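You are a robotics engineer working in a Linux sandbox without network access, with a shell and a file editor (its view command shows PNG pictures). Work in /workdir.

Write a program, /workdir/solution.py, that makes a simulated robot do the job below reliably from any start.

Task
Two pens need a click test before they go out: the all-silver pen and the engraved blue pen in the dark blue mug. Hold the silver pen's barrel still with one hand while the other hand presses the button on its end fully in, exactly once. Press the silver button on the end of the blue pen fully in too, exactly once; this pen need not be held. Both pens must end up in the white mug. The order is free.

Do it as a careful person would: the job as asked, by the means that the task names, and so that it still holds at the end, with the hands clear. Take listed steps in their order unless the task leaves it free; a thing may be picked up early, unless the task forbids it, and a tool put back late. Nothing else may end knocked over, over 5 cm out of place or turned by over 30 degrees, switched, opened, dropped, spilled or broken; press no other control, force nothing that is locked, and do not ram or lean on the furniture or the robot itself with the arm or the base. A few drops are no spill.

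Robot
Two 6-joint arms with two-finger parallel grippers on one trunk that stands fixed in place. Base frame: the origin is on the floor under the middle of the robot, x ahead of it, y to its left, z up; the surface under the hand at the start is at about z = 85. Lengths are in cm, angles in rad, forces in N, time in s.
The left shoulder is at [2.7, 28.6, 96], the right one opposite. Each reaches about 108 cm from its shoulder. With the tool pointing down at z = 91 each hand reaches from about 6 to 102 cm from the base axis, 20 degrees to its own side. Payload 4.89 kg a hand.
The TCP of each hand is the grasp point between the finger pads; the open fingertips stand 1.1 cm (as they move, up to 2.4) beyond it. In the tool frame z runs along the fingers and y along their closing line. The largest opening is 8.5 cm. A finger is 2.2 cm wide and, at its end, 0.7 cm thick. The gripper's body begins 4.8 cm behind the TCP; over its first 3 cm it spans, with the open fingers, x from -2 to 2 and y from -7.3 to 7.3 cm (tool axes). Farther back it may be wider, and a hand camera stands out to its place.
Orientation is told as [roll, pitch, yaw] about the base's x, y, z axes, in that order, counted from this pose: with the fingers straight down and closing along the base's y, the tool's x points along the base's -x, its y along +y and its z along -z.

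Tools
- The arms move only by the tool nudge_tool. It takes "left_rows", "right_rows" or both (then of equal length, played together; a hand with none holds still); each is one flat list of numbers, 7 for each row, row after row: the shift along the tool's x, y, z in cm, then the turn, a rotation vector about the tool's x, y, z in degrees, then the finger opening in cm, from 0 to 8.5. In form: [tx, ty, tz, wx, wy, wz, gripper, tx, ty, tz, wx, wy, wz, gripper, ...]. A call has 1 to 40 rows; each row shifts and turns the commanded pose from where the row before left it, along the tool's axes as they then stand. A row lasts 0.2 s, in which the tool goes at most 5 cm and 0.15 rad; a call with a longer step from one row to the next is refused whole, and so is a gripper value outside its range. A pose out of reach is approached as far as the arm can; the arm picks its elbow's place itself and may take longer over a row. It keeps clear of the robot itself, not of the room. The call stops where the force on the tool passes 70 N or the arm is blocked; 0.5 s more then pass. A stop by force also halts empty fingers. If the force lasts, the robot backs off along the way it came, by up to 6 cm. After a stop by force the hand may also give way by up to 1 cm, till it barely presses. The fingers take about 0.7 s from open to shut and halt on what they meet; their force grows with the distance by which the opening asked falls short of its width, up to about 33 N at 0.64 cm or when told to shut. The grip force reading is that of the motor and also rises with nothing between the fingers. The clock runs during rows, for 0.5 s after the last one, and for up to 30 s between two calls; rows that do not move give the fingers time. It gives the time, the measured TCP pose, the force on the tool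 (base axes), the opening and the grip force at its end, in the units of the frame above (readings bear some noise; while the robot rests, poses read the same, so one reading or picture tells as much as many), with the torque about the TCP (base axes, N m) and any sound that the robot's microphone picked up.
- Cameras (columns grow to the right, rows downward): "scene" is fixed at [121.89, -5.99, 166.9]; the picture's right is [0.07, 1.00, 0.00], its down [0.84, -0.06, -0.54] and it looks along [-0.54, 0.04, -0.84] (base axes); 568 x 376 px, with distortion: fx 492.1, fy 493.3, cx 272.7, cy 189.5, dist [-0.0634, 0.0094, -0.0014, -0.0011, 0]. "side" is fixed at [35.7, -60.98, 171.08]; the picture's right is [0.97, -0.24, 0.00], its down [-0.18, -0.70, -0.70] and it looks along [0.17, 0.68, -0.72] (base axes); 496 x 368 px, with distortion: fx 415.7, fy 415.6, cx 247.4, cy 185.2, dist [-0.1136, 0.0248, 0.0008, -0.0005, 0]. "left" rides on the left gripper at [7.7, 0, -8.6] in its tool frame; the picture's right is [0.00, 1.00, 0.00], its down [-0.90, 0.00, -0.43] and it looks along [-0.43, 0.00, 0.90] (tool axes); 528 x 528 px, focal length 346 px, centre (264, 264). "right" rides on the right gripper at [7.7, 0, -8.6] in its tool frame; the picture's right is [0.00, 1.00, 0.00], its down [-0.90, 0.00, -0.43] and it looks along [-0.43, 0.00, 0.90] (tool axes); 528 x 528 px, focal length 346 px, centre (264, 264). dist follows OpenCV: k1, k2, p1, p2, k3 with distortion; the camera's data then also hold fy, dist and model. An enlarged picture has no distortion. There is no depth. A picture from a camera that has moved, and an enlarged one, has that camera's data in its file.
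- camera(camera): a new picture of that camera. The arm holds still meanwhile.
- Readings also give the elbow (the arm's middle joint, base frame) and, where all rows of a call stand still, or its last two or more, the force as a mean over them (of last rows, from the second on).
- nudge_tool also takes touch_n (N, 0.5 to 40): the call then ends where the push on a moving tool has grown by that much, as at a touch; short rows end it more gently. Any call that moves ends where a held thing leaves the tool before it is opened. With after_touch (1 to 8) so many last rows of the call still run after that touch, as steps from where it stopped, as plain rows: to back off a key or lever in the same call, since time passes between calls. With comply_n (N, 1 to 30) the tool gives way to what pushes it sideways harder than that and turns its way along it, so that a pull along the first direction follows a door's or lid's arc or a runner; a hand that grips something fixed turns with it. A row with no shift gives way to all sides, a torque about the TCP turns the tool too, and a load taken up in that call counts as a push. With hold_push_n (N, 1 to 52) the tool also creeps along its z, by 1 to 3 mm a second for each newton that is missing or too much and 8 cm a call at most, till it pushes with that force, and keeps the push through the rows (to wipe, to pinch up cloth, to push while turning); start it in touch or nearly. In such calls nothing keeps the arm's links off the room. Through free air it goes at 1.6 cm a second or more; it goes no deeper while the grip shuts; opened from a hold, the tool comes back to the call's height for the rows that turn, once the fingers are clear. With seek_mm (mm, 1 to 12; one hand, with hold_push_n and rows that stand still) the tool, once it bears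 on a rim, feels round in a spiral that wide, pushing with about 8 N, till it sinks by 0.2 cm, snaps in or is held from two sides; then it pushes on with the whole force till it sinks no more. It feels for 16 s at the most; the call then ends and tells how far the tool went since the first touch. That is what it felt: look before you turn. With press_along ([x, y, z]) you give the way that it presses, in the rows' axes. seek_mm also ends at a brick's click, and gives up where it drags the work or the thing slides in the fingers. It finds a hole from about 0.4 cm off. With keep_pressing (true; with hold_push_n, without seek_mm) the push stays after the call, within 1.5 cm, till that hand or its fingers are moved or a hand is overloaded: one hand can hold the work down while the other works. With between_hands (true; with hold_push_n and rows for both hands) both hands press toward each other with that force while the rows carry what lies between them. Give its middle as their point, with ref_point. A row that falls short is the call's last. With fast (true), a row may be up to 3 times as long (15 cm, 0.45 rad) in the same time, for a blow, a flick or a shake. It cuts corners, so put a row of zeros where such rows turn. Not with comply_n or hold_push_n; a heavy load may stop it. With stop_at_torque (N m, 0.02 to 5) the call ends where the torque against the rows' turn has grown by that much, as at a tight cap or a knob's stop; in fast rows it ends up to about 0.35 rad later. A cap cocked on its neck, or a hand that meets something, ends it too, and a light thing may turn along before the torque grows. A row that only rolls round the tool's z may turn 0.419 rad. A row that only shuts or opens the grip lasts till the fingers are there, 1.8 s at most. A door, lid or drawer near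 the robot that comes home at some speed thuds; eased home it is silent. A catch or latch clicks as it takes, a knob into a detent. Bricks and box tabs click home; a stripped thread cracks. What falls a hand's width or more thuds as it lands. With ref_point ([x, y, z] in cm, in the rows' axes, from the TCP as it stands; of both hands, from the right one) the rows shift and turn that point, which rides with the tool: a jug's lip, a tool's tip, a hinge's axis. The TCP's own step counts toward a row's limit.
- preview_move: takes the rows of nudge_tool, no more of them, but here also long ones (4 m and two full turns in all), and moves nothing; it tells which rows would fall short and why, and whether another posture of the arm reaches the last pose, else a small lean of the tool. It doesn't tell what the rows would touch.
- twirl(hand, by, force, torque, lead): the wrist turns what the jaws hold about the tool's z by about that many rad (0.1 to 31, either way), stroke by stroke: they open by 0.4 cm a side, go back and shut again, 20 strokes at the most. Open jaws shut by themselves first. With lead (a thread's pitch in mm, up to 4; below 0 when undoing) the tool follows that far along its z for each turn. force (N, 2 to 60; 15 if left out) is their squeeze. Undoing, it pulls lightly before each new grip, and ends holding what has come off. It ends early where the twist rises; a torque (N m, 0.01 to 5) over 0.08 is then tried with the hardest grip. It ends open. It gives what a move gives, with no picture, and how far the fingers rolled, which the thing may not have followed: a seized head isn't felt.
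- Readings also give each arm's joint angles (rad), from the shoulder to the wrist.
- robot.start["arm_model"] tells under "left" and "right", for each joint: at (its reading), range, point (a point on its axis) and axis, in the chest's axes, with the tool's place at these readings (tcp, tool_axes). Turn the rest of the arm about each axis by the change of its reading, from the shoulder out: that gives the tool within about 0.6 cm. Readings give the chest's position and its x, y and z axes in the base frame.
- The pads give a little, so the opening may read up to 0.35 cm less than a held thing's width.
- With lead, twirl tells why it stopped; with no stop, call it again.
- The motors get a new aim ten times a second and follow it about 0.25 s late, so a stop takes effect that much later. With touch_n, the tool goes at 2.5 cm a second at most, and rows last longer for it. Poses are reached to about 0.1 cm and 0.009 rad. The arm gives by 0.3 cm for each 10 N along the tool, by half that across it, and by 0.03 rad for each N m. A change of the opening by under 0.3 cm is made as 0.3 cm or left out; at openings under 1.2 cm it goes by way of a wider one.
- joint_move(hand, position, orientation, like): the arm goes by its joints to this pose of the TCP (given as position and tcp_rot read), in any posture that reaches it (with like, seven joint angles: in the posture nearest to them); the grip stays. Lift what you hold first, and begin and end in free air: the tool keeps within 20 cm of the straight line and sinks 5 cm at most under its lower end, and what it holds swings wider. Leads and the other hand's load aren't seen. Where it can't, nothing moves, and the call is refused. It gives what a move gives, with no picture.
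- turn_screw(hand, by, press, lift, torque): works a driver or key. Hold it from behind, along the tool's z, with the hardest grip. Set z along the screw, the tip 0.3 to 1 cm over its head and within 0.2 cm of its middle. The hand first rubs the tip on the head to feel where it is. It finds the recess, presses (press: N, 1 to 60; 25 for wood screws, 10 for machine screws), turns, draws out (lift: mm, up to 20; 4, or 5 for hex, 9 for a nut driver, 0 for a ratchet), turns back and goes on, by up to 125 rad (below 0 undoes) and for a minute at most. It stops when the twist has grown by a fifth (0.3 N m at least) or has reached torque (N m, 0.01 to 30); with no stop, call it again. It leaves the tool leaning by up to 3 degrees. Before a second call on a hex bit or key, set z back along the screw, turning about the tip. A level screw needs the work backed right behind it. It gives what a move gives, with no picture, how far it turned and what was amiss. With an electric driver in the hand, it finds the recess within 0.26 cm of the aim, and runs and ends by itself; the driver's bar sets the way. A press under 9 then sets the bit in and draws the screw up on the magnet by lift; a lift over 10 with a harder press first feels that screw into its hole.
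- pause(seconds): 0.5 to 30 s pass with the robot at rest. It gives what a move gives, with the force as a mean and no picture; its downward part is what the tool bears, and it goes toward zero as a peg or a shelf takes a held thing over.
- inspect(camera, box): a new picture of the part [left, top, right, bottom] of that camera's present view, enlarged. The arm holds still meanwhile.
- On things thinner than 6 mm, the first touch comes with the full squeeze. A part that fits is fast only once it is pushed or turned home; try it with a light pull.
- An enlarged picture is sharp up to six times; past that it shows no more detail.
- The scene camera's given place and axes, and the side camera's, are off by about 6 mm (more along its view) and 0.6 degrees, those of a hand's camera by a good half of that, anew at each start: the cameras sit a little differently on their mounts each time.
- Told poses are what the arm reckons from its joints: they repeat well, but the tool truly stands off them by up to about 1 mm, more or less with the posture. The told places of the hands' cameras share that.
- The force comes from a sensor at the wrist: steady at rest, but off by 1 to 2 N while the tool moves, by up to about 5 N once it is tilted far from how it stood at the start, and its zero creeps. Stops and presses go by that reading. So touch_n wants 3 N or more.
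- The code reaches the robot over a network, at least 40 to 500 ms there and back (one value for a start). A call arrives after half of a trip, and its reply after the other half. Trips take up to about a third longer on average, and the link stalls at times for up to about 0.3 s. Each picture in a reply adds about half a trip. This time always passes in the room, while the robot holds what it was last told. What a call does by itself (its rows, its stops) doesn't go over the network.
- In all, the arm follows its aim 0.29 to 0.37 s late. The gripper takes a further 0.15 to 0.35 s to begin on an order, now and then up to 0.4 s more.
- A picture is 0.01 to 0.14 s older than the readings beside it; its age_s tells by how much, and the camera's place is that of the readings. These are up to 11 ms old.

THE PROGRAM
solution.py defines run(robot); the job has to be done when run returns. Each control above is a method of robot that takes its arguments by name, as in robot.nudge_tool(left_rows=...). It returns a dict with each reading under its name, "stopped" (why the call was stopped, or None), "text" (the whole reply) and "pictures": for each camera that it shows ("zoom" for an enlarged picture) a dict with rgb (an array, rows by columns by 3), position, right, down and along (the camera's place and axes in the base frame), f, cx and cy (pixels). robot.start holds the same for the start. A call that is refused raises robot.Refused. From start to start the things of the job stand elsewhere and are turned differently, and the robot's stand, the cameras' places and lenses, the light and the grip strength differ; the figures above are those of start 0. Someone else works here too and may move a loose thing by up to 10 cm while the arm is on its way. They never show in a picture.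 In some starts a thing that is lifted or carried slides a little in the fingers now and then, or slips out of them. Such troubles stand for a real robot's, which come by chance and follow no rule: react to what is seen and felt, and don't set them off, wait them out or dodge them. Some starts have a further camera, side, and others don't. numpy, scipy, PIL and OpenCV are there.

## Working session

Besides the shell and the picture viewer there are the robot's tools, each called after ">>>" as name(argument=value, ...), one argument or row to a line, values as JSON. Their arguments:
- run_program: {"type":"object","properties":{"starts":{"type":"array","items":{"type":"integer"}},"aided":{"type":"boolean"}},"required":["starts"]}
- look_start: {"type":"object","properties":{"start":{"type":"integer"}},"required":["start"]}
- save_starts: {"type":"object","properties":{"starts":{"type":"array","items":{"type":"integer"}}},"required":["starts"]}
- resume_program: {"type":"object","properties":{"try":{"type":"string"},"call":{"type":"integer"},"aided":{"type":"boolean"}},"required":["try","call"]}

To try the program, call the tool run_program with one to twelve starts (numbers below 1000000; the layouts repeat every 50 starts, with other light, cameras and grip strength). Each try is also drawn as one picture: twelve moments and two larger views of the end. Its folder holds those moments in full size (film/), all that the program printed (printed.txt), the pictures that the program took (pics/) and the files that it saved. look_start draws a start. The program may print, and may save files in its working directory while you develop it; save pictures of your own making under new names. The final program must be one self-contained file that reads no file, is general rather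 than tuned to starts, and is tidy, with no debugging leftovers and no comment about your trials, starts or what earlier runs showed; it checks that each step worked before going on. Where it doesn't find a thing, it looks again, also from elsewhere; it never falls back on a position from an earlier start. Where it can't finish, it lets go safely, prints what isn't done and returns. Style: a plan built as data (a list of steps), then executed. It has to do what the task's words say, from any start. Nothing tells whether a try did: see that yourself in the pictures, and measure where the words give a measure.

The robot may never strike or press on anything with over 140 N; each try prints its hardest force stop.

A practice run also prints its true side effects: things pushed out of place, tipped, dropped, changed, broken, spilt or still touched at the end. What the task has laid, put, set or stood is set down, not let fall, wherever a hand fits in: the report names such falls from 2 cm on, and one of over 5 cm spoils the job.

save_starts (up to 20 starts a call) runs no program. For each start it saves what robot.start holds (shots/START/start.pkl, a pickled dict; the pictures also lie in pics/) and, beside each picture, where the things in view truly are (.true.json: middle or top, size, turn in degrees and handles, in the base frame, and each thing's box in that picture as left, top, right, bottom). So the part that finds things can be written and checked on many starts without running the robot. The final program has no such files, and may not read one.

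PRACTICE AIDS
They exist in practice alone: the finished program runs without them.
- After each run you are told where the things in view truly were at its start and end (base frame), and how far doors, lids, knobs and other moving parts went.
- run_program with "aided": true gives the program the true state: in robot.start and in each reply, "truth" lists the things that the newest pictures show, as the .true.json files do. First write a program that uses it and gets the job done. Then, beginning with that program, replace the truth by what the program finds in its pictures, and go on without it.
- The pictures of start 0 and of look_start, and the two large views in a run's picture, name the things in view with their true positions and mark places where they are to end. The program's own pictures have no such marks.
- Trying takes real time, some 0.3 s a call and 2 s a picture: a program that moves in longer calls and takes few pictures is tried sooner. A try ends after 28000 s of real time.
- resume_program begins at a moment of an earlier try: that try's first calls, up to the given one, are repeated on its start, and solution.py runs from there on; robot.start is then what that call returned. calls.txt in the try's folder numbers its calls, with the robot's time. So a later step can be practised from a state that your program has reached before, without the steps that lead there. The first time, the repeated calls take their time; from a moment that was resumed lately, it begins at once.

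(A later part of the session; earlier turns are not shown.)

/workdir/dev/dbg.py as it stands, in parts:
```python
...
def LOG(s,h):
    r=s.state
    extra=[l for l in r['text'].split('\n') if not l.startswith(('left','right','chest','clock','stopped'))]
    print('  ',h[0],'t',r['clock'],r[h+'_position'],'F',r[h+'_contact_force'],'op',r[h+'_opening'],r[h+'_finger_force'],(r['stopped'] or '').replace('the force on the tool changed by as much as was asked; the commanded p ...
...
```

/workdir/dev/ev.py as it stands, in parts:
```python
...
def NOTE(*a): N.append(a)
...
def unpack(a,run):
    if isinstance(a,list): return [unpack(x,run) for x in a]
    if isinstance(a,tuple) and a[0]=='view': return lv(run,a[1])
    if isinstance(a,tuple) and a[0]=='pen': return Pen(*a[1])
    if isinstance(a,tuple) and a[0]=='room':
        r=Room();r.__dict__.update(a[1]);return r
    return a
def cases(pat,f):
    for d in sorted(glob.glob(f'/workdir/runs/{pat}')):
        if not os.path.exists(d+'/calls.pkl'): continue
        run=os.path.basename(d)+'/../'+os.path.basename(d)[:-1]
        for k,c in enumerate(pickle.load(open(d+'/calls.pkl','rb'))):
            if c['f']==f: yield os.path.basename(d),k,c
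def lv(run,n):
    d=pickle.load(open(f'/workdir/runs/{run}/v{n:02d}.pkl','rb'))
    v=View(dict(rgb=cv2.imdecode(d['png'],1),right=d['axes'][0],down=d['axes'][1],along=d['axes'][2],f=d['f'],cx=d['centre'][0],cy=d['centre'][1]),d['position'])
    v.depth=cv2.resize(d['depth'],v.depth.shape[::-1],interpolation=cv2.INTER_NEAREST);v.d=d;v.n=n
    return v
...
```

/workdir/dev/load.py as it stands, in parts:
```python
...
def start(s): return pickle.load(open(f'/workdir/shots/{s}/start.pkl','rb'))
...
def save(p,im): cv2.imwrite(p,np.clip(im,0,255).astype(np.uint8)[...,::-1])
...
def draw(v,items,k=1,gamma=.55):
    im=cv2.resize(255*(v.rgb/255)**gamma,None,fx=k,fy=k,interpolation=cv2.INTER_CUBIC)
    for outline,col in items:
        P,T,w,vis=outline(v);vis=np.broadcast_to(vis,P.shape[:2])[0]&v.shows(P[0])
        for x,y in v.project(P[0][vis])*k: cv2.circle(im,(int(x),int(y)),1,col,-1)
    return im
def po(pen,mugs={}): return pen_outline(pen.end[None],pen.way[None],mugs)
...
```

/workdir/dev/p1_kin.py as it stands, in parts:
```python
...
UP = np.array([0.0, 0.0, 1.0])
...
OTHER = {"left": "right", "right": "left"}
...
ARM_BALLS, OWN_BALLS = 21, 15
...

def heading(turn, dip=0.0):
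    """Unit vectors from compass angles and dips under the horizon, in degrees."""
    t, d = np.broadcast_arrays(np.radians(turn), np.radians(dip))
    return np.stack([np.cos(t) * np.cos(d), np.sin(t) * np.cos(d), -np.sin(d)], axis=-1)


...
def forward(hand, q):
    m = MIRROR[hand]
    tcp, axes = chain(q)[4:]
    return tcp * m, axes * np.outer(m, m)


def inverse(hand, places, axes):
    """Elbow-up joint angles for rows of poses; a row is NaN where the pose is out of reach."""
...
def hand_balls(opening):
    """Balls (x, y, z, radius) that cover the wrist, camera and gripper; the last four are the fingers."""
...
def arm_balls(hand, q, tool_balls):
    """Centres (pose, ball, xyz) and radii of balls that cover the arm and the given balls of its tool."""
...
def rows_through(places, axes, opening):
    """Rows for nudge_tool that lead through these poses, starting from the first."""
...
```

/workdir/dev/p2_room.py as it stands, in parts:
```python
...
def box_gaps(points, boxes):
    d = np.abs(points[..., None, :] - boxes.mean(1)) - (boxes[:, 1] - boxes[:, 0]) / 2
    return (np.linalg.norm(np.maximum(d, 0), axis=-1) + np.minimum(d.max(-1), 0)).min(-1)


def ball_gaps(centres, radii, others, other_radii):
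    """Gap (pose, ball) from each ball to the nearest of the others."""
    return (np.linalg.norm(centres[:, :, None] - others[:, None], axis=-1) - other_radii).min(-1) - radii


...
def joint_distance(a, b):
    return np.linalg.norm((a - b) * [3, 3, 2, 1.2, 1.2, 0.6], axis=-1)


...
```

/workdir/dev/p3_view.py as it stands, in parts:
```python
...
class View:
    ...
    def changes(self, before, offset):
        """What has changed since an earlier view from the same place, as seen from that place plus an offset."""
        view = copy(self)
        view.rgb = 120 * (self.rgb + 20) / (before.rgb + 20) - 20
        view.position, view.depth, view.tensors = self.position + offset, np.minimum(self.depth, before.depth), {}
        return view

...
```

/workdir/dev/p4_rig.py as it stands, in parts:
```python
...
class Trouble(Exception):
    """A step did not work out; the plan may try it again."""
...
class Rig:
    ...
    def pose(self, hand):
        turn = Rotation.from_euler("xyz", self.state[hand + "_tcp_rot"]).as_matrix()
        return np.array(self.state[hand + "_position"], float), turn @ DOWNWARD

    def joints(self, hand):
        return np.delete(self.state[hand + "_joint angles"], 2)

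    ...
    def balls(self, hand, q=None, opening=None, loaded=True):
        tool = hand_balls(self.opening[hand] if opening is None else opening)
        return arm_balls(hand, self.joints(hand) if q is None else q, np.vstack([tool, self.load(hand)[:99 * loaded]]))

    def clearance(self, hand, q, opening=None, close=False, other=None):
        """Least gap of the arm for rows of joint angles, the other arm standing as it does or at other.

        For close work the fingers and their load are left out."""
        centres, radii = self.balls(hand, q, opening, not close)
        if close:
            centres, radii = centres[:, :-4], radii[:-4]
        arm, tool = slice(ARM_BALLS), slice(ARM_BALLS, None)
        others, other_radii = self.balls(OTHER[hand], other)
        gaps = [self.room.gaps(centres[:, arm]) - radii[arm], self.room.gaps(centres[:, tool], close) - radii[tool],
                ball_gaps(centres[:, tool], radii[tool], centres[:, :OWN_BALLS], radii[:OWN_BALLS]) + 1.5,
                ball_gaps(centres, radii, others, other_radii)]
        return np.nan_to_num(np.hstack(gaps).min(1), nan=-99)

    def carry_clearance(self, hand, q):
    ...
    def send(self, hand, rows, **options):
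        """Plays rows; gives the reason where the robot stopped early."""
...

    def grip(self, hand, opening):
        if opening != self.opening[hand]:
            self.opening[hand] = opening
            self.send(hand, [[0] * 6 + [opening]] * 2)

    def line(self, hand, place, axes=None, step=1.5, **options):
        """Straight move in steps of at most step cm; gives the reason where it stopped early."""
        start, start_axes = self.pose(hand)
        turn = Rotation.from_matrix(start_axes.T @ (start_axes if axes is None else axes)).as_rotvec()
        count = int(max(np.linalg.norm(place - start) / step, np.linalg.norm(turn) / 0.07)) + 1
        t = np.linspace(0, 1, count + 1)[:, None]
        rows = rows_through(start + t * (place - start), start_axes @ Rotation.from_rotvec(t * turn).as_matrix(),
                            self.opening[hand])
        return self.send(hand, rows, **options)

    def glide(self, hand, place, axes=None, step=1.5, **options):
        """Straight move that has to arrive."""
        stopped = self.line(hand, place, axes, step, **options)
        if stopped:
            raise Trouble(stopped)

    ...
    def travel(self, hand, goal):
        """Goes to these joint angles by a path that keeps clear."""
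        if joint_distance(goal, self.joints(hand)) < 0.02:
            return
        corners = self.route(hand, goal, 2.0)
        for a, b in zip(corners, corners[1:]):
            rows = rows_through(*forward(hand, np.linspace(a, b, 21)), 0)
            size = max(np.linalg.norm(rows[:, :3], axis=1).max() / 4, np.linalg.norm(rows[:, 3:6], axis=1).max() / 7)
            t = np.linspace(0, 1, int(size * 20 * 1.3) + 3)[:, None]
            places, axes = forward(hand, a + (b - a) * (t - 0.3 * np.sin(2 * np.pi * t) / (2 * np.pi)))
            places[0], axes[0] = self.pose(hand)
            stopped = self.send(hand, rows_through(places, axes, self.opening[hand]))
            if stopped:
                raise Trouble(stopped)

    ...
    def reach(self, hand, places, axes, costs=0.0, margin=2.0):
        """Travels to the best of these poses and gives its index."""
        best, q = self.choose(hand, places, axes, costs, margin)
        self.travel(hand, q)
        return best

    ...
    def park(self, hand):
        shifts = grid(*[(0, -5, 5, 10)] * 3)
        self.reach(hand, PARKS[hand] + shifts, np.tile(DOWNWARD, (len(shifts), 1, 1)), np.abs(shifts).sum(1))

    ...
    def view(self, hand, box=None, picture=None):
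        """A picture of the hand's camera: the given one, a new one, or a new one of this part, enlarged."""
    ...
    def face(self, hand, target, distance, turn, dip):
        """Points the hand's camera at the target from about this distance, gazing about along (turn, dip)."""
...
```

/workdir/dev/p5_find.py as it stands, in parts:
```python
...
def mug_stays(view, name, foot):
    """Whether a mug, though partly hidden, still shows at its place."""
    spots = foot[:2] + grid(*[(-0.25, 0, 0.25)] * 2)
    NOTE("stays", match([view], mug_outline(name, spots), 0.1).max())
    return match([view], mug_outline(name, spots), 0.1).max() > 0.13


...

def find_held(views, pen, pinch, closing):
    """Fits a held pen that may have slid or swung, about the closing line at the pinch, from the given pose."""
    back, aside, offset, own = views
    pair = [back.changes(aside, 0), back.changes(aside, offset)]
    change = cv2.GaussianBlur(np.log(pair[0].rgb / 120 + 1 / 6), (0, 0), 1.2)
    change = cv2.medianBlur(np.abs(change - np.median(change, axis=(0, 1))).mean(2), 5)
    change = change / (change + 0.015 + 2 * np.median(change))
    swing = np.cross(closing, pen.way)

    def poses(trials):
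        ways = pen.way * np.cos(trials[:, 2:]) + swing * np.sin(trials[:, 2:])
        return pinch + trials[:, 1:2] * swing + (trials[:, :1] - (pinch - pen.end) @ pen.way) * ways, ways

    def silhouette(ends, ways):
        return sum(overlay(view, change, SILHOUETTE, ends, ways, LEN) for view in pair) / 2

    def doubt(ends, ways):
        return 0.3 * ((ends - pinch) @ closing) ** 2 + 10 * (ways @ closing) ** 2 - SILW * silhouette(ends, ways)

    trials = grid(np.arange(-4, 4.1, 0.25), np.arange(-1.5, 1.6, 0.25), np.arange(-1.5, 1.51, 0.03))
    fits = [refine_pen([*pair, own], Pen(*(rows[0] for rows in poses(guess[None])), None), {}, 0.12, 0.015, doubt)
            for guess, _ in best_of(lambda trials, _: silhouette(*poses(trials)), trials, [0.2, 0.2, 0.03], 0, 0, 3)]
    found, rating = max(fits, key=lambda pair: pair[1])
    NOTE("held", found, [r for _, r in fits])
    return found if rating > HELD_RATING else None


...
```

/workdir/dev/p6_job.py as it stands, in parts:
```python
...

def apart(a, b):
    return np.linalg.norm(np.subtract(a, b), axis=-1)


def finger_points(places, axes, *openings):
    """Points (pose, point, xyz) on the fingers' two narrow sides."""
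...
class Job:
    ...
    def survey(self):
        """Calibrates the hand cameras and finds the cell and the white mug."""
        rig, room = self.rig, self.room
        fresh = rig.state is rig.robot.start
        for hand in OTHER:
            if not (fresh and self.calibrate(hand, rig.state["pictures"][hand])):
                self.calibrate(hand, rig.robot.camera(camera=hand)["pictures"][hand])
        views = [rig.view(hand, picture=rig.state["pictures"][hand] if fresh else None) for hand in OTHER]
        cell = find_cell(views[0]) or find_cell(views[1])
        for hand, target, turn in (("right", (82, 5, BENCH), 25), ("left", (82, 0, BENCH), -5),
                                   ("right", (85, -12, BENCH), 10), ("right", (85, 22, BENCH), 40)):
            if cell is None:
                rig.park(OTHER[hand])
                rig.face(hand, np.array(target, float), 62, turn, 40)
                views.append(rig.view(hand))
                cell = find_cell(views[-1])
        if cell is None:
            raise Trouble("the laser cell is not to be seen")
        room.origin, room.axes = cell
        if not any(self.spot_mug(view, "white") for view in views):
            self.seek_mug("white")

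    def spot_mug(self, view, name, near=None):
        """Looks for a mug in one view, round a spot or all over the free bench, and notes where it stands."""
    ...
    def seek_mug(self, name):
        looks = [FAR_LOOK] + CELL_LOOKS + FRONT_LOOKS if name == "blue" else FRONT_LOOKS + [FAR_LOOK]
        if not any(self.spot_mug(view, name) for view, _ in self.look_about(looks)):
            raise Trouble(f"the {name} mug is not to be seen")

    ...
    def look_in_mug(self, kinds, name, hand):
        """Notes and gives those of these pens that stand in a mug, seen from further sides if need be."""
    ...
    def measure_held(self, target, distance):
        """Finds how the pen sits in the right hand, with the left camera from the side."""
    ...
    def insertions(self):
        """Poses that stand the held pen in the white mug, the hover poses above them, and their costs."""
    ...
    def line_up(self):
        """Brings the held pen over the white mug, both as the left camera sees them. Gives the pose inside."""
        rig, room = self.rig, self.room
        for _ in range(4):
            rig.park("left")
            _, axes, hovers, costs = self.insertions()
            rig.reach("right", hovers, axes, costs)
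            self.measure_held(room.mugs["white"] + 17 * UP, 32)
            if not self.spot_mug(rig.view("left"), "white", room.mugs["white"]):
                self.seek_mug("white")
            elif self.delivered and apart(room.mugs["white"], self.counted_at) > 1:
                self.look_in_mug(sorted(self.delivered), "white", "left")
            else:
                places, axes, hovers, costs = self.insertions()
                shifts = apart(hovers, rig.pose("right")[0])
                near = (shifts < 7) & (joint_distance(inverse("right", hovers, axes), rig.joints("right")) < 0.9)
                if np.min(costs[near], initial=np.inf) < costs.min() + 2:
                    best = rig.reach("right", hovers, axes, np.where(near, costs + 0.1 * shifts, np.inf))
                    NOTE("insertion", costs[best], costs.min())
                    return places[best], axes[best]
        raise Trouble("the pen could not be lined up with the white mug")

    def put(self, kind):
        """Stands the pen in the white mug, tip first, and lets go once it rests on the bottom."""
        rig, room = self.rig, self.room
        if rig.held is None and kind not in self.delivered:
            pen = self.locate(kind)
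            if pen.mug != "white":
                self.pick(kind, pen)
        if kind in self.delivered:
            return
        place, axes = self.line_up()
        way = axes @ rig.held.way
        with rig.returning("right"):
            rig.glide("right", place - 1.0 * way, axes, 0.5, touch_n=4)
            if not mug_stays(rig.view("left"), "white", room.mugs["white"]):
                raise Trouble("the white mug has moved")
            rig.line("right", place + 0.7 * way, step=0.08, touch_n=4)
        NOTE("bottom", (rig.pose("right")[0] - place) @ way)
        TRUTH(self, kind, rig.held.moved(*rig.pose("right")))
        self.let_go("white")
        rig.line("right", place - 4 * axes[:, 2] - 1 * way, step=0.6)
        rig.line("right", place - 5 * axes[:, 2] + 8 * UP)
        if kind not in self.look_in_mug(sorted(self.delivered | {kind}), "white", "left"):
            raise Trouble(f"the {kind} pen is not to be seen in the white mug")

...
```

View /workdir/v/f.png

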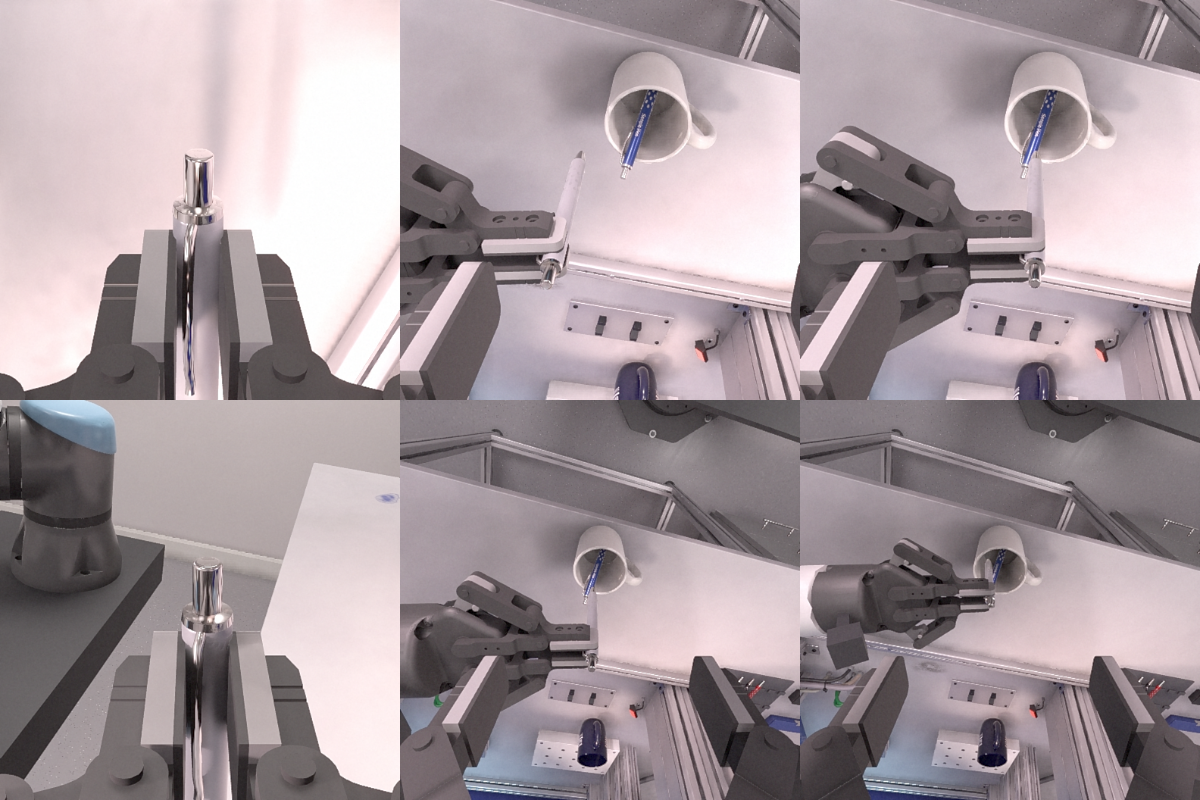

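```bash
cd /workdir/runs/015_start15; ls | head -20 | tr '\n' ' '; grep -n "32[0-9]\.\|33[0-9]\." calls.txt | cut -c1-400 | head; cd /workdir/dev; python - <<'EOF'
exec(open('ev.py').read())
v=lv('015_start15',32);p,A=v.d['pose'];print(p,A.round(2))
for dz in (8,0,-4,-8):
    q=inverse('right',p+[0,0,dz],A);print(dz,q.round(2))
    c,r=arm_balls('right',q,hand_balls(1))
    g=ball_gaps(c[:,ARM_BALLS:],r[ARM_BALLS:],c[:,:OWN_BALLS],r[:OWN_BALLS]);print(' own',g.min().round(2),'mast',(box_gaps(c,MAST)-r).min().round(2),(box_gaps(c,MAST)-r).argmin(), 'wrist to upper',ball_gaps(c[:,15:21],r[15:21],c[:,:6],r[:6]).min().round(2))
    print(c[0,[0,5,16,17,18,19,20,21]].round(1).tolist())
r=start(15);print(json.dumps(r['arm_model']['right'])[:1500])
EOF
```

```text
calls.pkl calls.txt film film.png log.txt pics printed.txt solution.py v01.pkl v02.pkl v03.pkl v04.pkl v05.pkl v06.pkl v07.pkl v08.pkl v09.pkl v10.pkl v11.pkl v12.pkl 157:157 321.6 s nudge_tool
158:158 321.7 s camera
159:159 330.6 s nudge_tool
160:160 339.5 s nudge_tool
[ 38.29 -20.87 104.12] [[-0.12  0.96 -0.25]
 [ 0.03  0.26  0.97]
 [ 0.99  0.1  -0.06]]
8 [[-0.41 -0.03  1.99  0.49  0.67 -0.03]]
 own 13.4 mast 10.56 8 wrist to upper 20.29
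[[11.3, -29.3, 104.5], [10.5, -28.9, 138.5], [35.1, -54.0, 125.1], [37.3, -57.9, 123.6], [40.1, -51.5, 123.6], [43.3, -43.7, 126.1], [43.8, -44.0, 120.6], [45.0, -46.5, 113.8]]
0 [[-0.41  0.07  2.12  0.72  0.67 -0.03]]
 own 14.3 mast 12.38 8 wrist to upper 18.72
[[12.1, -29.6, 104.5], [14.5, -30.6, 138.4], [35.5, -54.2, 117.9], [37.3, -57.9, 115.6], [40.1, -51.5, 115.6], [43.3, -43.7, 118.1], [43.8, -44.0, 112.6], [45.0, -46.5, 105.8]]
-4 [[-0.41  0.15  2.17  0.84  0.67 -0.03]]
 own 14.68 mast 14.1 8 wrist to upper 18.01
[[12.7, -29.9, 104.4], [17.2, -31.8, 138.1], [35.7, -54.3, 114.2], [37.3, -57.9, 111.6], [40.1, -51.5, 111.6], [43.3, -43.7, 114.1], [43.8, -44.0, 108.6], [45.0, -46.5, 101.8]]
-8 [[-0.41  0.23  2.21  0.96  0.67 -0.03]]
 own 15.0 mast 16.52 8 wrist to upper 17.29
[[13.3, -30.1, 104.3], [20.4, -33.2, 137.4], [36.0, -54.4, 110.6], [37.3, -57.9, 107.6], [40.1, -51.5, 107.6], [43.3, -43.7, 110.1], [43.8, -44.0, 104.6], [45.0, -46.5, 97.8]]
{"at": [-0.11606, -0.26162, 0.0, 1.71845, 1.45683, 1.57045, -0.11572], "range": [[-2.96706, 2.96706], [-1.65806, 1.95477], [0.0, 0.0], [0.03491, 2.86234], [-1.15192, 4.76475], [-2.96706, 2.96706], [-3.05433, 3.05433]], "point": [[6.0, -42.0, 0.0], [7.6, -28.29, 0.0], [7.6, -28.29, 0.0], [-4.84, -40.03, 41.05], [33.85, -44.54, 45.51], [35.32, -31.93, 45.51], [45.25, -33.08, 35.51]], "axis": [[0.0, 0.0, 1.0], [0.1159, 0.9933, 0.0], [0.0, 0.0, 0.0], [0.1159, 0.9933, 0.0], [-0.1159, -0.9933, 0.0], [-0.9933, 0.1159, -0.0001], [0.0001, 0.0004, -1.0]], "slides": [false, false, false, false, false, false, false], "tcp": [45.25, -33.08, 21.31], "tool_axes": [[-1.0, 0.0003, -0.0001], [0.0003, 1.0, 0.0004], [0.0001, 0.0004, -1.0]]}
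```

```bash
cd /workdir; cp solution.py dev/sol_dev.py; cat > solution.py <<'EOF'
import sys;sys.path.insert(0,'/workdir/dev')
import dbg, numpy as np
def run(robot):
    rig=dbg.Rig(robot);rig.opening['right']=0
    print(robot.start['text'][-900:])
    p,A=rig.pose('right')
    rows=dbg.rows_through(p+np.arange(0,9,1.)[:,None]*[0,0,-1],np.array([A]*9),0)
    r=robot.preview_move(right_rows=[float(v) for v in rows.ravel()])
    print({k:v for k,v in r.items() if k!='pictures'})
EOF
```

```text
(no output)
```

>>> resume_program(
  try="015_start15",
  call=157,
)

```text
start 15: the program ran to its end; ended at 322 s after 1 calls; force stops 0; side effects: blank silver is still touched; picture: runs/016_start15/film.png
truly, at the start (base frame, cm): blank ballpoint pen middle [83.7, -23.1, 85.7], turned 90.0 degrees; mug middle [40.0, -15.5, 89.7], turned 79.0 degrees; engraved ballpoint pen middle [95.1, -5.7, 91.1], turned 31.0 degrees; narrow hinged door middle [62.9, -59.9, 132.1], turned to 125.0 degrees (shut 0.0, open 127.0)
truly, at the end (base frame, cm): blank ballpoint pen middle [38.4, -19.4, 99.1], turned 90.0 degrees; pen button middle [37.6, -19.0, 105.9], slid to -0.0 (shut 0.0, open 0.5); mug middle [40.0, -15.5, 89.7], turned 79.0 degrees; engraved ballpoint pen middle [40.1, -17.7, 91.0], turned 98.0 degrees
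truly, parts that move: narrow hinged door turns from 0 (shut) to 127 (open) degrees: 125 at the start, 125 to 125 on the way, 125 at the end; side hatch slides from 0 (shut) to 289 (open) mm: 289 at the start, 289 to 289 on the way, 289 at the end; emergency stop slides from 0 (shut) to 8 (open) mm: 0 at the start, 0 to 0 on the way, 0 at the end; start button slides from 0 (shut) to 5 (open) mm: -0 at the start, -0 to -0 on the way, -0 at the end; pen button slides from 0 (shut) to 5 (open) mm: -0 at the start, -0 to -0 on the way, -0 at the end
ck: 321.6
left_position: [30.95, -19.71, 121.26]
left_tcp_rot: [-0.002, -0.164, 0.259]
left_contact_force: [1.0, -0.1, 0.2]
left_torque: [0.0, 0.15, 0.02]
left_opening: 8.53
left_finger_force: 0.0
left_joint angles: [1.042, 0.407, 0.0, 0.916, 1.368, 1.728, 1.295]
left_elbow: [13.89, 27.18, 135.01]
right_position: [38.31, -20.86, 104.1]
right_tcp_rot: [1.035, 1.449, -0.278]
right_contact_force: [1.8, -3.5, 0.1]
right_torque: [0.04, -0.06, 0.22]
right_opening: 0.96
right_finger_force: 26.7
right_joint angles: [-0.415, 0.075, 0.0, 2.117, 0.721, 0.672, -0.026]
right_elbow: [9.2, -42.62, 138.39]
right hand out of reach, approached as far as the arm can: row 19 (row 19: the arm would meet the other arm; short by 0.5 cm and 0.0 rad)
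right joints allow a turn about the tool's z of: [2.967, -2.967]
chest position: [0.01, 0.01, 95.99]
chest axes: [[1.0, 0.0, 0.0], [0.0, 1.0, 0.0], [0.0, 0.0, 1.0]]
{'stopped': None, 'text': 'right hand would fall short: row 1, 2, 3, 4, 5, 6, 7, 8 (row 1: the arm would meet the other arm; short by 1.0 cm and 0.0 rad; no clear posture reaches the last pose from here; it does with the tool turned by [0.157, 0.052, 0.209] rad about the base axes)', 'right hand would fall short': 'row 1, 2, 3, 4, 5, 6, 7, 8 (row 1: the arm would meet the other arm; short by 1.0 cm and 0.0 rad; no clear posture reaches the last pose from here; it does with the tool turned by [0.157, 0.052, 0.209] rad about the base axes)'}
```

```bash
cd /workdir; cp dev/sol_dev.py solution.py; cd dev; python - <<'EOF'
exec(open('ev.py').read())
ql=np.array([1.042, 0.407, 0.916, 1.368, 1.728, 1.295]);qr=np.array([-0.415, 0.075, 2.117, 0.721, 0.672, -0.026])
cl,rl=arm_balls('left',ql,hand_balls(8.5));cr,rr=arm_balls('right',qr,hand_balls(1))
g=np.linalg.norm(cr[0][:,None]-cl[0],axis=-1)-rr[:,None]-rl
for k in np.argsort(g.ravel())[:6]:
    i,j=np.unravel_index(k,g.shape);print(i,j,g[i,j].round(2),cr[0,i].round(1),cl[0,j].round(1))
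print(forward('left',ql)[0])
EOF
grep -l "out of reach" /workdir/runs/01[2-5]*/printed.txt /workdir/runs/01[2-5]*/log.txt
```

```text
4 27 2.24 [ 14.  -30.4 131.6] [ 21.4 -22.2 129.7]
8 27 3.17 [ 15.4 -28.6 138.4] [ 21.4 -22.2 129.7]
3 27 3.28 [ 13.5 -30.2 124.8] [ 21.4 -22.2 129.7]
8 23 3.75 [ 15.4 -28.6 138.4] [ 28.1 -20.5 139. ]
8 22 3.81 [ 15.4 -28.6 138.4] [ 27.5 -20.6 142.9]
5 27 4.94 [ 14.5 -30.7 138.4] [ 21.4 -22.2 129.7]
[[ 30.94339702 -19.74066657 121.21525172]]
```

```bash
cd /workdir/dev; python - <<'EOF'
s=open('p4_rig.py').read()
s=s.replace('''        others, other_radii = self.balls(OTHER[hand], other)
        gaps = [self.room.gaps(centres[:, arm]) - radii[arm], self.room.gaps(centres[:, tool], close) - radii[tool],
                ball_gaps(centres[:, tool], radii[tool], centres[:, :OWN_BALLS], radii[:OWN_BALLS]) + 1.5,
                ball_gaps(centres, radii, others, other_radii)]
''','''        others, other_radii = self.balls(OTHER[hand], other)
        wide, other_wide = (sizes + 2.5 * (np.arange(len(sizes)) < ARM_BALLS) for sizes in (radii, other_radii))
        gaps = [self.room.gaps(centres[:, arm]) - radii[arm], self.room.gaps(centres[:, tool], close) - radii[tool],
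                ball_gaps(centres[:, tool], radii[tool], centres[:, :OWN_BALLS], radii[:OWN_BALLS]) + 1.5,
                ball_gaps(centres, wide, others, other_wide)]
''',1)
s=s.replace('''        rows = rows_through(start + t * (place - start), start_axes @ Rotation.from_rotvec(t * turn).as_matrix(),
                            self.opening[hand])
        return self.send(hand, rows, **options)
''','''        return self.follow(hand, start + t * (place - start), start_axes @ Rotation.from_rotvec(t * turn).as_matrix(),
                           **options)
''',1)
s=s.replace('''    def grip(self, hand, opening):''','''    def follow(self, hand, places, axes, **options):
        """Moves through these poses; gives the reason where the robot stopped early."""
        stopped = self.send(hand, rows_through(places, axes, self.opening[hand]), **options)
        if not stopped and apart(self.pose(hand)[0], places[-1]) > 1:
            raise Trouble(f"the {hand} hand has fallen short of its goal")
        return stopped

    def grip(self, hand, opening):''',1)
s=s.replace('''            stopped = self.send(hand, rows_through(places, axes, self.opening[hand]))
''','''            stopped = self.follow(hand, places, axes)
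''',1)
open('p4_rig.py','w').write(s)
s=open('p1_kin.py').read()
s=s.replace('''def heading(''','''def apart(a, b):
    return np.linalg.norm(np.subtract(a, b), axis=-1)


def heading(''',1)
open('p1_kin.py','w').write(s)
s=open('p6_job.py').read()
s=s.replace('''def apart(a, b):
    return np.linalg.norm(np.subtract(a, b), axis=-1)


''','',1)
a=s.index('        rig, room = self.rig, self.room\n        for _ in range(4):\n            rig.park("left")')
b=s.index('        raise Trouble("the pen could not be lined up')
s=s[:a]+'''        rig, room, measured = self.rig, self.room, False
        for _ in range(5):
            rig.park("left")
            places, axes, hovers, costs = self.insertions()
            ways = joint_distance(inverse("right", hovers, axes), rig.joints("right"))
            best = rig.reach("right", hovers, axes, costs + 1.5 * measured * ways)
            NOTE("insertion", costs[best], costs.min(), ways[best])
            if measured and ways[best] < 1:
                return places[best], axes[best]
            self.measure_held(room.mugs["white"] + 17 * UP, 32)
            measured = self.spot_mug(rig.view("left"), "white", room.mugs["white"])
            if not measured:
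                self.seek_mug("white")
            if self.delivered and apart(room.mugs["white"], self.counted_at) > 1:
                self.look_in_mug(sorted(self.delivered), "white", "left")
                measured = False
'''+s[b:]
s=s.replace('''            rig.glide("right", place - 1.0 * way, axes, 0.5, touch_n=4)
            if not mug_stays(rig.view("left"), "white", room.mugs["white"]):
                raise Trouble("the white mug has moved")
''','''            rig.glide("right", place - 1.0 * way, axes, 0.5, touch_n=4)
            rig.face("left", room.mugs["white"] + 7 * UP, 30, -80, 40)
            stays = mug_stays(rig.view("left"), "white", room.mugs["white"])
            rig.park("left")
            if not stays:
                raise Trouble("the white mug has moved")
''',1)
open('p6_job.py','w').write(s)
s=open('dbg.py').read()
s=s.replace("if not l.startswith(('left','right','chest','clock','stopped'))]","if not l.startswith(('left_','right_','left joints','right joints','chest','clock','stopped'))]")
open('dbg.py','w').write(s)
EOF
```

```text
(no output)
```

>>> run_program(
  starts=[21,22,23,24,25,26,28,30],
)

```text
start 21: the program ran to its end; ended at 378 s after 155 calls; force stops 0; side effects: none; picture: runs/017_start21/film.png
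truly, at the start (base frame, cm): blank ballpoint pen middle [83.7, -18.2, 85.7], turned 90.0 degrees; mug middle [46.4, -24.4, 89.7], turned 100.0 degrees; pen button middle [97.1, -3.5, 97.0], slid to -0.0 (shut 0.0, open 0.5); engraved ballpoint pen middle [95.1, -0.7, 91.1], turned 31.0 degrees; narrow hinged door middle [62.9, -54.9, 132.1], turned to 125.0 degrees (shut 0.0, open 127.0)
truly, at the end (base frame, cm): blank ballpoint pen middle [46.4, -24.4, 91.6], turned 74.0 degrees; pen button middle [48.3, -22.2, 97.8], slid to -0.0 (shut 0.0, open 0.5); mug middle [46.4, -24.4, 89.7], turned 100.0 degrees; pen button middle [49.0, -22.5, 96.6], slid to -0.0 (shut 0.0, open 0.5); engraved ballpoint pen middle [47.3, -26.2, 91.1], turned 83.0 degrees; narrow hinged door middle [62.9, -54.9, 132.1], turned to 125.0 degrees (shut 0.0, open 127.0)
truly, parts that move: pen button slides from 0 (shut) to 5 (open) mm: -0 at the start, -0 to 5 on the way, -0 at the end; narrow hinged door turns from 0 (shut) to 127 (open) degrees: 125 at the start, 125 to 125 on the way, 125 at the end; side hatch slides from 0 (shut) to 289 (open) mm: 289 at the start, 289 to 289 on the way, 289 at the end; emergency stop slides from 0 (shut) to 8 (open) mm: 0 at the start, 0 to 0 on the way, 0 at the end; start button slides from 0 (shut) to 5 (open) mm: -0 at the start, -0 to -0 on the way, -0 at the end
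clicks 2 cpu 46 ['Both pens stand in the white mug; 2 clicks were heard.']

start 22: the program ran to its end; ended at 415 s after 151 calls; force stops 0; side effects: none; picture: runs/017_start22/film.png
truly, at the start (base frame, cm): blank ballpoint pen middle [88.7, -18.2, 85.7], turned 90.0 degrees; pen button middle [81.8, -18.1, 85.5], slid to -0.0 (shut 0.0, open 0.5); mug middle [56.0, -8.2, 89.7], turned 93.0 degrees; engraved ballpoint pen middle [100.1, -0.7, 91.1], turned 31.0 degrees; narrow hinged door middle [67.9, -54.9, 132.1], turned to 125.0 degrees (shut 0.0, open 127.0); blank ballpoint pen middle [74.9, 30.4, 86.2], turned 90.0 degrees; blank ballpoint pen middle [74.9, 33.5, 86.2], turned -90.0 degrees; pen tray middle [75.5, 35.0, 85.5], turned -90.0 degrees; blank ballpoint pen middle [74.9, 36.4, 86.2], turned 90.0 degrees
truly, at the end (base frame, cm): blank ballpoint pen middle [55.7, -9.0, 91.2], turned 72.0 degrees; pen button middle [58.7, -6.5, 96.8], slid to -0.0 (shut 0.0, open 0.5); mug middle [56.0, -8.2, 89.7], turned 93.0 degrees; pen button middle [59.4, -7.1, 96.6], slid to -0.0 (shut 0.0, open 0.5); engraved ballpoint pen middle [56.8, -10.2, 91.1], turned 76.0 degrees; narrow hinged door middle [67.9, -54.9, 132.1], turned to 125.0 degrees (shut 0.0, open 127.0)
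truly, parts that move: pen button slides from 0 (shut) to 5 (open) mm: -0 at the start, -0 to 5 on the way, -0 at the end; narrow hinged door turns from 0 (shut) to 127 (open) degrees: 125 at the start, 125 to 125 on the way, 125 at the end; side hatch slides from 0 (shut) to 289 (open) mm: 289 at the start, 289 to 289 on the way, 289 at the end; start button slides from 0 (shut) to 5 (open) mm: -0 at the start, -0 to -0 on the way, -0 at the end
clicks 2 cpu 43 ['Both pens stand in the white mug; 2 clicks were heard.']

start 23: the program ran to its end; ended at 385 s after 153 calls; force stops 0; side effects: none; picture: runs/017_start23/film.png
truly, at the start (base frame, cm): blank ballpoint pen middle [88.7, -18.1, 85.7], turned 90.0 degrees; mug middle [55.4, -25.2, 89.7], turned -3.0 degrees; engraved ballpoint pen middle [100.1, -0.7, 91.1], turned 31.0 degrees; narrow hinged door middle [67.9, -54.9, 132.1], turned to 125.0 degrees (shut 0.0, open 127.0)
truly, at the end (base frame, cm): blank ballpoint pen middle [52.5, -24.1, 91.2], turned -99.0 degrees; pen button middle [54.0, -21.3, 97.2], slid to -0.0 (shut 0.0, open 0.5); mug middle [55.4, -25.2, 89.7], turned -3.0 degrees; pen button middle [56.3, -21.6, 96.6], slid to -0.0 (shut 0.0, open 0.5); engraved ballpoint pen middle [54.4, -25.2, 91.1], turned 82.0 degrees; narrow hinged door middle [67.9, -54.9, 132.1], turned to 125.0 degrees (shut 0.0, open 127.0)
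truly, parts that move: narrow hinged door turns from 0 (shut) to 127 (open) degrees: 125 at the start, 125 to 125 on the way, 125 at the end; side hatch slides from 0 (shut) to 289 (open) mm: 289 at the start, 289 to 289 on the way, 289 at the end; pen button slides from 0 (shut) to 5 (open) mm: -0 at the start, -0 to 5 on the way, -0 at the end; start button slides from 0 (shut) to 5 (open) mm: -0 at the start, -0 to -0 on the way, -0 at the end
clicks 2 cpu 42 ['Both pens stand in the white mug; 2 clicks were heard.']

start 24: the program ran to its end; ended at 399 s after 154 calls; force stops 0; side effects: none; picture: runs/017_start24/film.png
truly, at the start (base frame, cm): blank ballpoint pen middle [78.7, -23.1, 85.7], turned 90.0 degrees; mug middle [44.4, -36.8, 89.7], turned -151.0 degrees; pen button middle [92.1, -8.4, 97.0], slid to -0.0 (shut 0.0, open 0.5); engraved ballpoint pen middle [90.1, -5.7, 91.1], turned 31.0 degrees; narrow hinged door middle [57.9, -59.9, 132.1], turned to 125.0 degrees (shut 0.0, open 127.0); blank ballpoint pen middle [64.9, 25.4, 86.2], turned 90.0 degrees; blank ballpoint pen middle [64.9, 28.6, 86.2], turned -90.0 degrees; pen tray middle [65.5, 30.0, 85.5], turned -90.0 degrees
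truly, at the end (base frame, cm): blank ballpoint pen middle [45.6, -35.0, 91.2], turned 109.0 degrees; pen button middle [48.2, -32.1, 96.8], slid to -0.0 (shut 0.0, open 0.5); mug middle [44.4, -36.8, 89.7], turned -151.0 degrees; pen button middle [49.0, -32.7, 96.6], slid to -0.0 (shut 0.0, open 0.5); engraved ballpoint pen middle [46.2, -35.8, 91.1], turned 40.0 degrees; narrow hinged door middle [57.9, -59.9, 132.1], turned to 125.0 degrees (shut 0.0, open 127.0)
truly, parts that move: pen button slides from 0 (shut) to 5 (open) mm: -0 at the start, -0 to 5 on the way, -0 at the end; narrow hinged door turns from 0 (shut) to 127 (open) degrees: 125 at the start, 125 to 125 on the way, 125 at the end; side hatch slides from 0 (shut) to 289 (open) mm: 289 at the start, 289 to 289 on the way, 289 at the end; start button slides from 0 (shut) to 5 (open) mm: -0 at the start, -0 to -0 on the way, -0 at the end
clicks 2 cpu 49 ['Both pens stand in the white mug; 2 clicks were heard.']

start 25: the program ran to its end; ended at 403 s after 154 calls; force stops 0; side effects: none; picture: runs/017_start25/film.png
truly, at the start (base frame, cm): blank ballpoint pen middle [83.7, -23.1, 85.7], turned 90.0 degrees; mug middle [55.0, -23.9, 89.7], turned 122.0 degrees; engraved ballpoint pen middle [95.1, -5.7, 91.1], turned 31.0 degrees; narrow hinged door middle [62.9, -59.9, 132.1], turned to 125.0 degrees (shut 0.0, open 127.0)
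truly, at the end (base frame, cm): blank ballpoint pen middle [55.6, -24.7, 91.2], turned 40.0 degrees; pen button middle [58.3, -21.6, 96.7], slid to -0.0 (shut 0.0, open 0.5); mug middle [55.0, -23.9, 89.7], turned 122.0 degrees; pen button middle [59.1, -22.2, 96.6], slid to -0.0 (shut 0.0, open 0.5); engraved ballpoint pen middle [56.7, -25.5, 91.1], turned 86.0 degrees; narrow hinged door middle [62.9, -59.9, 132.1], turned to 125.0 degrees (shut 0.0, open 127.0)
truly, parts that move: narrow hinged door turns from 0 (shut) to 127 (open) degrees: 125 at the start, 125 to 125 on the way, 125 at the end; side hatch slides from 0 (shut) to 289 (open) mm: 289 at the start, 289 to 289 on the way, 289 at the end; pen button slides from 0 (shut) to 5 (open) mm: -0 at the start, -0 to 5 on the way, -0 at the end; start button slides from 0 (shut) to 5 (open) mm: -0 at the start, -0 to -0 on the way, -0 at the end
clicks 2 cpu 42 ['Both pens stand in the white mug; 2 clicks were heard.']

start 26: the program ran to its end; ended at 466 s after 172 calls; force stops 0; side effects: none; picture: runs/017_start26/film.png
truly, at the start (base frame, cm): blank ballpoint pen middle [88.7, -23.1, 85.7], turned 90.0 degrees; mug middle [44.4, -40.5, 89.7], turned 83.0 degrees; engraved ballpoint pen middle [100.1, -5.7, 91.1], turned 31.0 degrees; narrow hinged door middle [67.9, -59.9, 132.1], turned to 125.0 degrees (shut 0.0, open 127.0)
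truly, at the end (base frame, cm): blank ballpoint pen middle [43.2, -41.2, 91.2], turned 12.0 degrees; pen button middle [45.6, -38.1, 96.8], slid to -0.0 (shut 0.0, open 0.5); mug middle [44.4, -40.5, 89.7], turned 83.0 degrees; pen button middle [46.6, -38.6, 96.6], slid to -0.0 (shut 0.0, open 0.5); engraved ballpoint pen middle [44.8, -42.3, 91.1], turned 96.0 degrees
truly, parts that move: narrow hinged door turns from 0 (shut) to 127 (open) degrees: 125 at the start, 125 to 125 on the way, 125 at the end; side hatch slides from 0 (shut) to 289 (open) mm: 289 at the start, 289 to 289 on the way, 289 at the end; pen button slides from 0 (shut) to 5 (open) mm: -0 at the start, -0 to 5 on the way, -0 at the end; start button slides from 0 (shut) to 5 (open) mm: -0 at the start, -0 to -0 on the way, -0 at the end
clicks 2 cpu 61 ['put the silver pen in the white mug: the held pen is not to be seen', 'put the silver pen in the white mug: the held pen is not to be seen', 'Both pens stand in the white mug; 2 clicks were heard.']

start 28: the program ran to its end; ended at 0 s after 0 calls; force stops 0; side effects: none; picture: runs/017_start28/film.png
truly, at the start (base frame, cm): blank ballpoint pen middle [83.7, -18.2, 85.7], turned 90.0 degrees; pen button middle [76.8, -18.1, 85.5], slid to -0.0 (shut 0.0, open 0.5); mug middle [54.0, -15.5, 89.7], turned -163.0 degrees; pen button middle [97.1, -3.5, 97.0], slid to -0.0 (shut 0.0, open 0.5); engraved ballpoint pen middle [95.1, -0.7, 91.1], turned 31.0 degrees; narrow hinged door middle [62.9, -54.9, 132.1], turned to 125.0 degrees (shut 0.0, open 127.0); blank ballpoint pen middle [69.9, 30.4, 86.2], turned 90.0 degrees; blank ballpoint pen middle [69.9, 33.5, 86.2], turned -90.0 degrees; blank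 ballpoint pen middle [69.9, 36.4, 86.2], turned 90.0 degrees; pen tray middle [70.5, 35.0, 85.5], turned -90.0 degrees; emergency stop middle [89.3, 35.5, 102.7], slid to 0.0 (shut 0.0, open 0.8); side hatch middle [94.9, 14.3, 133.6], slid to 28.9 (shut 0.0, open 28.9)
truly, at the end (base frame, cm): blank ballpoint pen middle [83.7, -18.2, 85.7], turned 90.0 degrees; pen button middle [76.8, -18.1, 85.5], slid to -0.0 (shut 0.0, open 0.5); mug middle [54.0, -15.5, 89.7], turned -163.0 degrees; pen button middle [97.1, -3.5, 97.0], slid to -0.0 (shut 0.0, open 0.5); engraved ballpoint pen middle [95.1, -0.7, 91.1], turned 31.0 degrees; narrow hinged door middle [62.9, -54.9, 132.1], turned to 125.0 degrees (shut 0.0, open 127.0); blank ballpoint pen middle [69.9, 30.4, 86.2], turned 90.0 degrees; blank ballpoint pen middle [69.9, 33.5, 86.2], turned -90.0 degrees; blank ballpoint pen middle [69.9, 36.4, 86.2], turned 90.0 degrees; pen tray middle [70.5, 35.0, 85.5], turned -90.0 degrees; emergency stop middle [89.3, 35.5, 102.7], slid to 0.0 (shut 0.0, open 0.8); side hatch middle [94.9, 14.3, 133.6], slid to 28.9 (shut 0.0, open 28.9)
truly, parts that move: pen button slides from 0 (shut) to 5 (open) mm: -0 at the start, -0 to -0 on the way, -0 at the end; narrow hinged door turns from 0 (shut) to 127 (open) degrees: 125 at the start, 125 to 125 on the way, 125 at the end; emergency stop slides from 0 (shut) to 8 (open) mm: 0 at the start, 0 to 0 on the way, 0 at the end; side hatch slides from 0 (shut) to 289 (open) mm: 289 at the start, 289 to 289 on the way, 289 at the end
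clicks 0 cpu 4 ['find the cell and the white mug: no clear pose for the left arm', 'find the cell and the white mug: no clear pose for the left arm', 'find the cell and the white mug: no clear pose for the left arm', 'find the cell and the white mug: no clear pose for the left arm', 'find the cell and the white mug: no clear pose for the left arm', 'take the hands clear: no clear pose for the right arm', 'take the hands clear: no clear pose for the right arm', 'take the hands clear: no clear pose for the right arm', 'take the hands clear: no clear pose for the right arm', 'take the hands clear: no clear pose for the right arm', 'Not done: find the cell and the white mug; click the blue pen; put the blue pen in the white mug; click the silver pen; put the si']

start 30: the program ran to its end; ended at 0 s after 0 calls; force stops 0; side effects: none; picture: runs/017_start30/film.png
truly, at the start (base frame, cm): blank ballpoint pen middle [83.7, -18.2, 85.7], turned 90.0 degrees; pen button middle [76.8, -18.1, 85.5], slid to -0.0 (shut 0.0, open 0.5); mug middle [53.2, -7.7, 89.7], turned -23.0 degrees; pen button middle [97.1, -3.5, 97.0], slid to -0.0 (shut 0.0, open 0.5); engraved ballpoint pen middle [95.1, -0.7, 91.1], turned 31.0 degrees; narrow hinged door middle [62.9, -54.9, 132.1], turned to 125.0 degrees (shut 0.0, open 127.0); blank ballpoint pen middle [69.9, 30.4, 86.2], turned 90.0 degrees; blank ballpoint pen middle [69.9, 33.5, 86.2], turned -90.0 degrees; blank ballpoint pen middle [69.9, 36.4, 86.2], turned 90.0 degrees; pen tray middle [70.5, 35.0, 85.5], turned -90.0 degrees; emergency stop middle [89.3, 35.5, 102.7], slid to 0.0 (shut 0.0, open 0.8)
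truly, at the end (base frame, cm): blank ballpoint pen middle [83.7, -18.2, 85.7], turned 90.0 degrees; pen button middle [76.8, -18.1, 85.5], slid to -0.0 (shut 0.0, open 0.5); mug middle [53.2, -7.7, 89.7], turned -23.0 degrees; pen button middle [97.1, -3.5, 97.0], slid to -0.0 (shut 0.0, open 0.5); engraved ballpoint pen middle [95.1, -0.7, 91.1], turned 31.0 degrees; narrow hinged door middle [62.9, -54.9, 132.1], turned to 125.0 degrees (shut 0.0, open 127.0); blank ballpoint pen middle [69.9, 30.4, 86.2], turned 90.0 degrees; blank ballpoint pen middle [69.9, 33.5, 86.2], turned -90.0 degrees; blank ballpoint pen middle [69.9, 36.4, 86.2], turned 90.0 degrees; pen tray middle [70.5, 35.0, 85.5], turned -90.0 degrees; emergency stop middle [89.3, 35.5, 102.7], slid to 0.0 (shut 0.0, open 0.8)
truly, parts that move: pen button slides from 0 (shut) to 5 (open) mm: -0 at the start, -0 to -0 on the way, -0 at the end; narrow hinged door turns from 0 (shut) to 127 (open) degrees: 125 at the start, 125 to 125 on the way, 125 at the end; emergency stop slides from 0 (shut) to 8 (open) mm: 0 at the start, 0 to 0 on the way, 0 at the end
clicks 0 cpu 4 ['find the cell and the white mug: no clear pose for the left arm', 'find the cell and the white mug: no clear pose for the left arm', 'find the cell and the white mug: no clear pose for the left arm', 'find the cell and the white mug: no clear pose for the left arm', 'find the cell and the white mug: no clear pose for the left arm', 'take the hands clear: no clear pose for the right arm', 'take the hands clear: no clear pose for the right arm', 'take the hands clear: no clear pose for the right arm', 'take the hands clear: no clear pose for the right arm', 'take the hands clear: no clear pose for the right arm', 'Not done: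 find the cell and the white mug; click the blue pen; put the blue pen in the white mug; click the silver pen; put the si']
```

```bash
cd /workdir/runs; awk '/STEP put the silver/{f=1} f' 017_start26/log.txt | grep -E "VIEW|held|insertion|slid" | cut -c1-150 | head -24; cd ../dev; python - <<'EOF'
exec(open('ev.py').read())
ims=[]
C=[c for r,k,c in cases('017_start26','find_held')]
for c in C[2:5]:
    views,pen,pinch,closing=unpack(c['a'],'017_start26')
    back,aside,off,own=views
    ims.append(np.vstack([cv2.resize(draw(back,[(po(pen),(255,0,0))],gamma=.8),(400,400)),cv2.resize(np.clip(back.changes(aside,0).rgb,0,255),(400,400))]))
save('/workdir/v/f.png',np.hstack(ims))
EOF
```

```text
insertion 1.985 1.985 5.348
   VIEW 28 left [29.27, -25.08, 124.46] [0.46, -0.54, -0.71] f 574
   VIEW 29 left [29.28, -25.08, 124.47] [0.46, -0.54, -0.71] f 574
   VIEW 30 right [40.23, -47.81, 122.14] [0.38, 0.71, -0.59] f 773
held Pen([44.27, -40.16, 112.61],[-0.471, -0.813, -0.342],None) [0.273,0.273,0.267]
   TROUBLE 1 ('the held pen is not to be seen',)
Could not put the silver pen in the white mug this time: the held pen is not to be seen
insertion 1.985 1.985 0.027
   VIEW 31 left [29.3, -25.08, 124.64] [0.45, -0.54, -0.71] f 581
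   VIEW 32 left [29.3, -25.08, 124.64] [0.45, -0.54, -0.71] f 581
   VIEW 33 right [40.59, -47.99, 122.12] [0.38, 0.71, -0.59] f 773
held Pen([44.6, -40.38, 112.08],[-0.478, -0.825, -0.3],None) [0.308,0.315,0.316]
   TROUBLE 2 ('the held pen is not to be seen',)
Could not put the silver pen in the white mug this time: the held pen is not to be seen
insertion 1.985 1.985 0.014
   VIEW 34 left [29.49, -25.11, 124.58] [0.46, -0.54, -0.71] f 577
   VIEW 35 left [29.5, -25.11, 124.58] [0.46, -0.54, -0.71] f 577
   VIEW 36 right [40.61, -47.96, 122.1] [0.38, 0.71, -0.59] f 773
held Pen([44.9, -40.23, 115.23],[-0.091, -0.045, -0.995],None) [0.335,0.335,0.505]
slid [-0.17, -0.05, -0.03] [0.0, -0.0, 0.0]
   VIEW 37 left [29.5, -25.11, 124.58] [0.46, -0.54, -0.71] f 346
insertion 1.678 1.678 0.174
   VIEW 38 left [40.09, -20.08, 111.26] [0.13, -0.75, -0.65] f 346
   VIEW 39 left [44.24, -27.85, 115.79] [0.0, -0.57, -0.82] f 346
```

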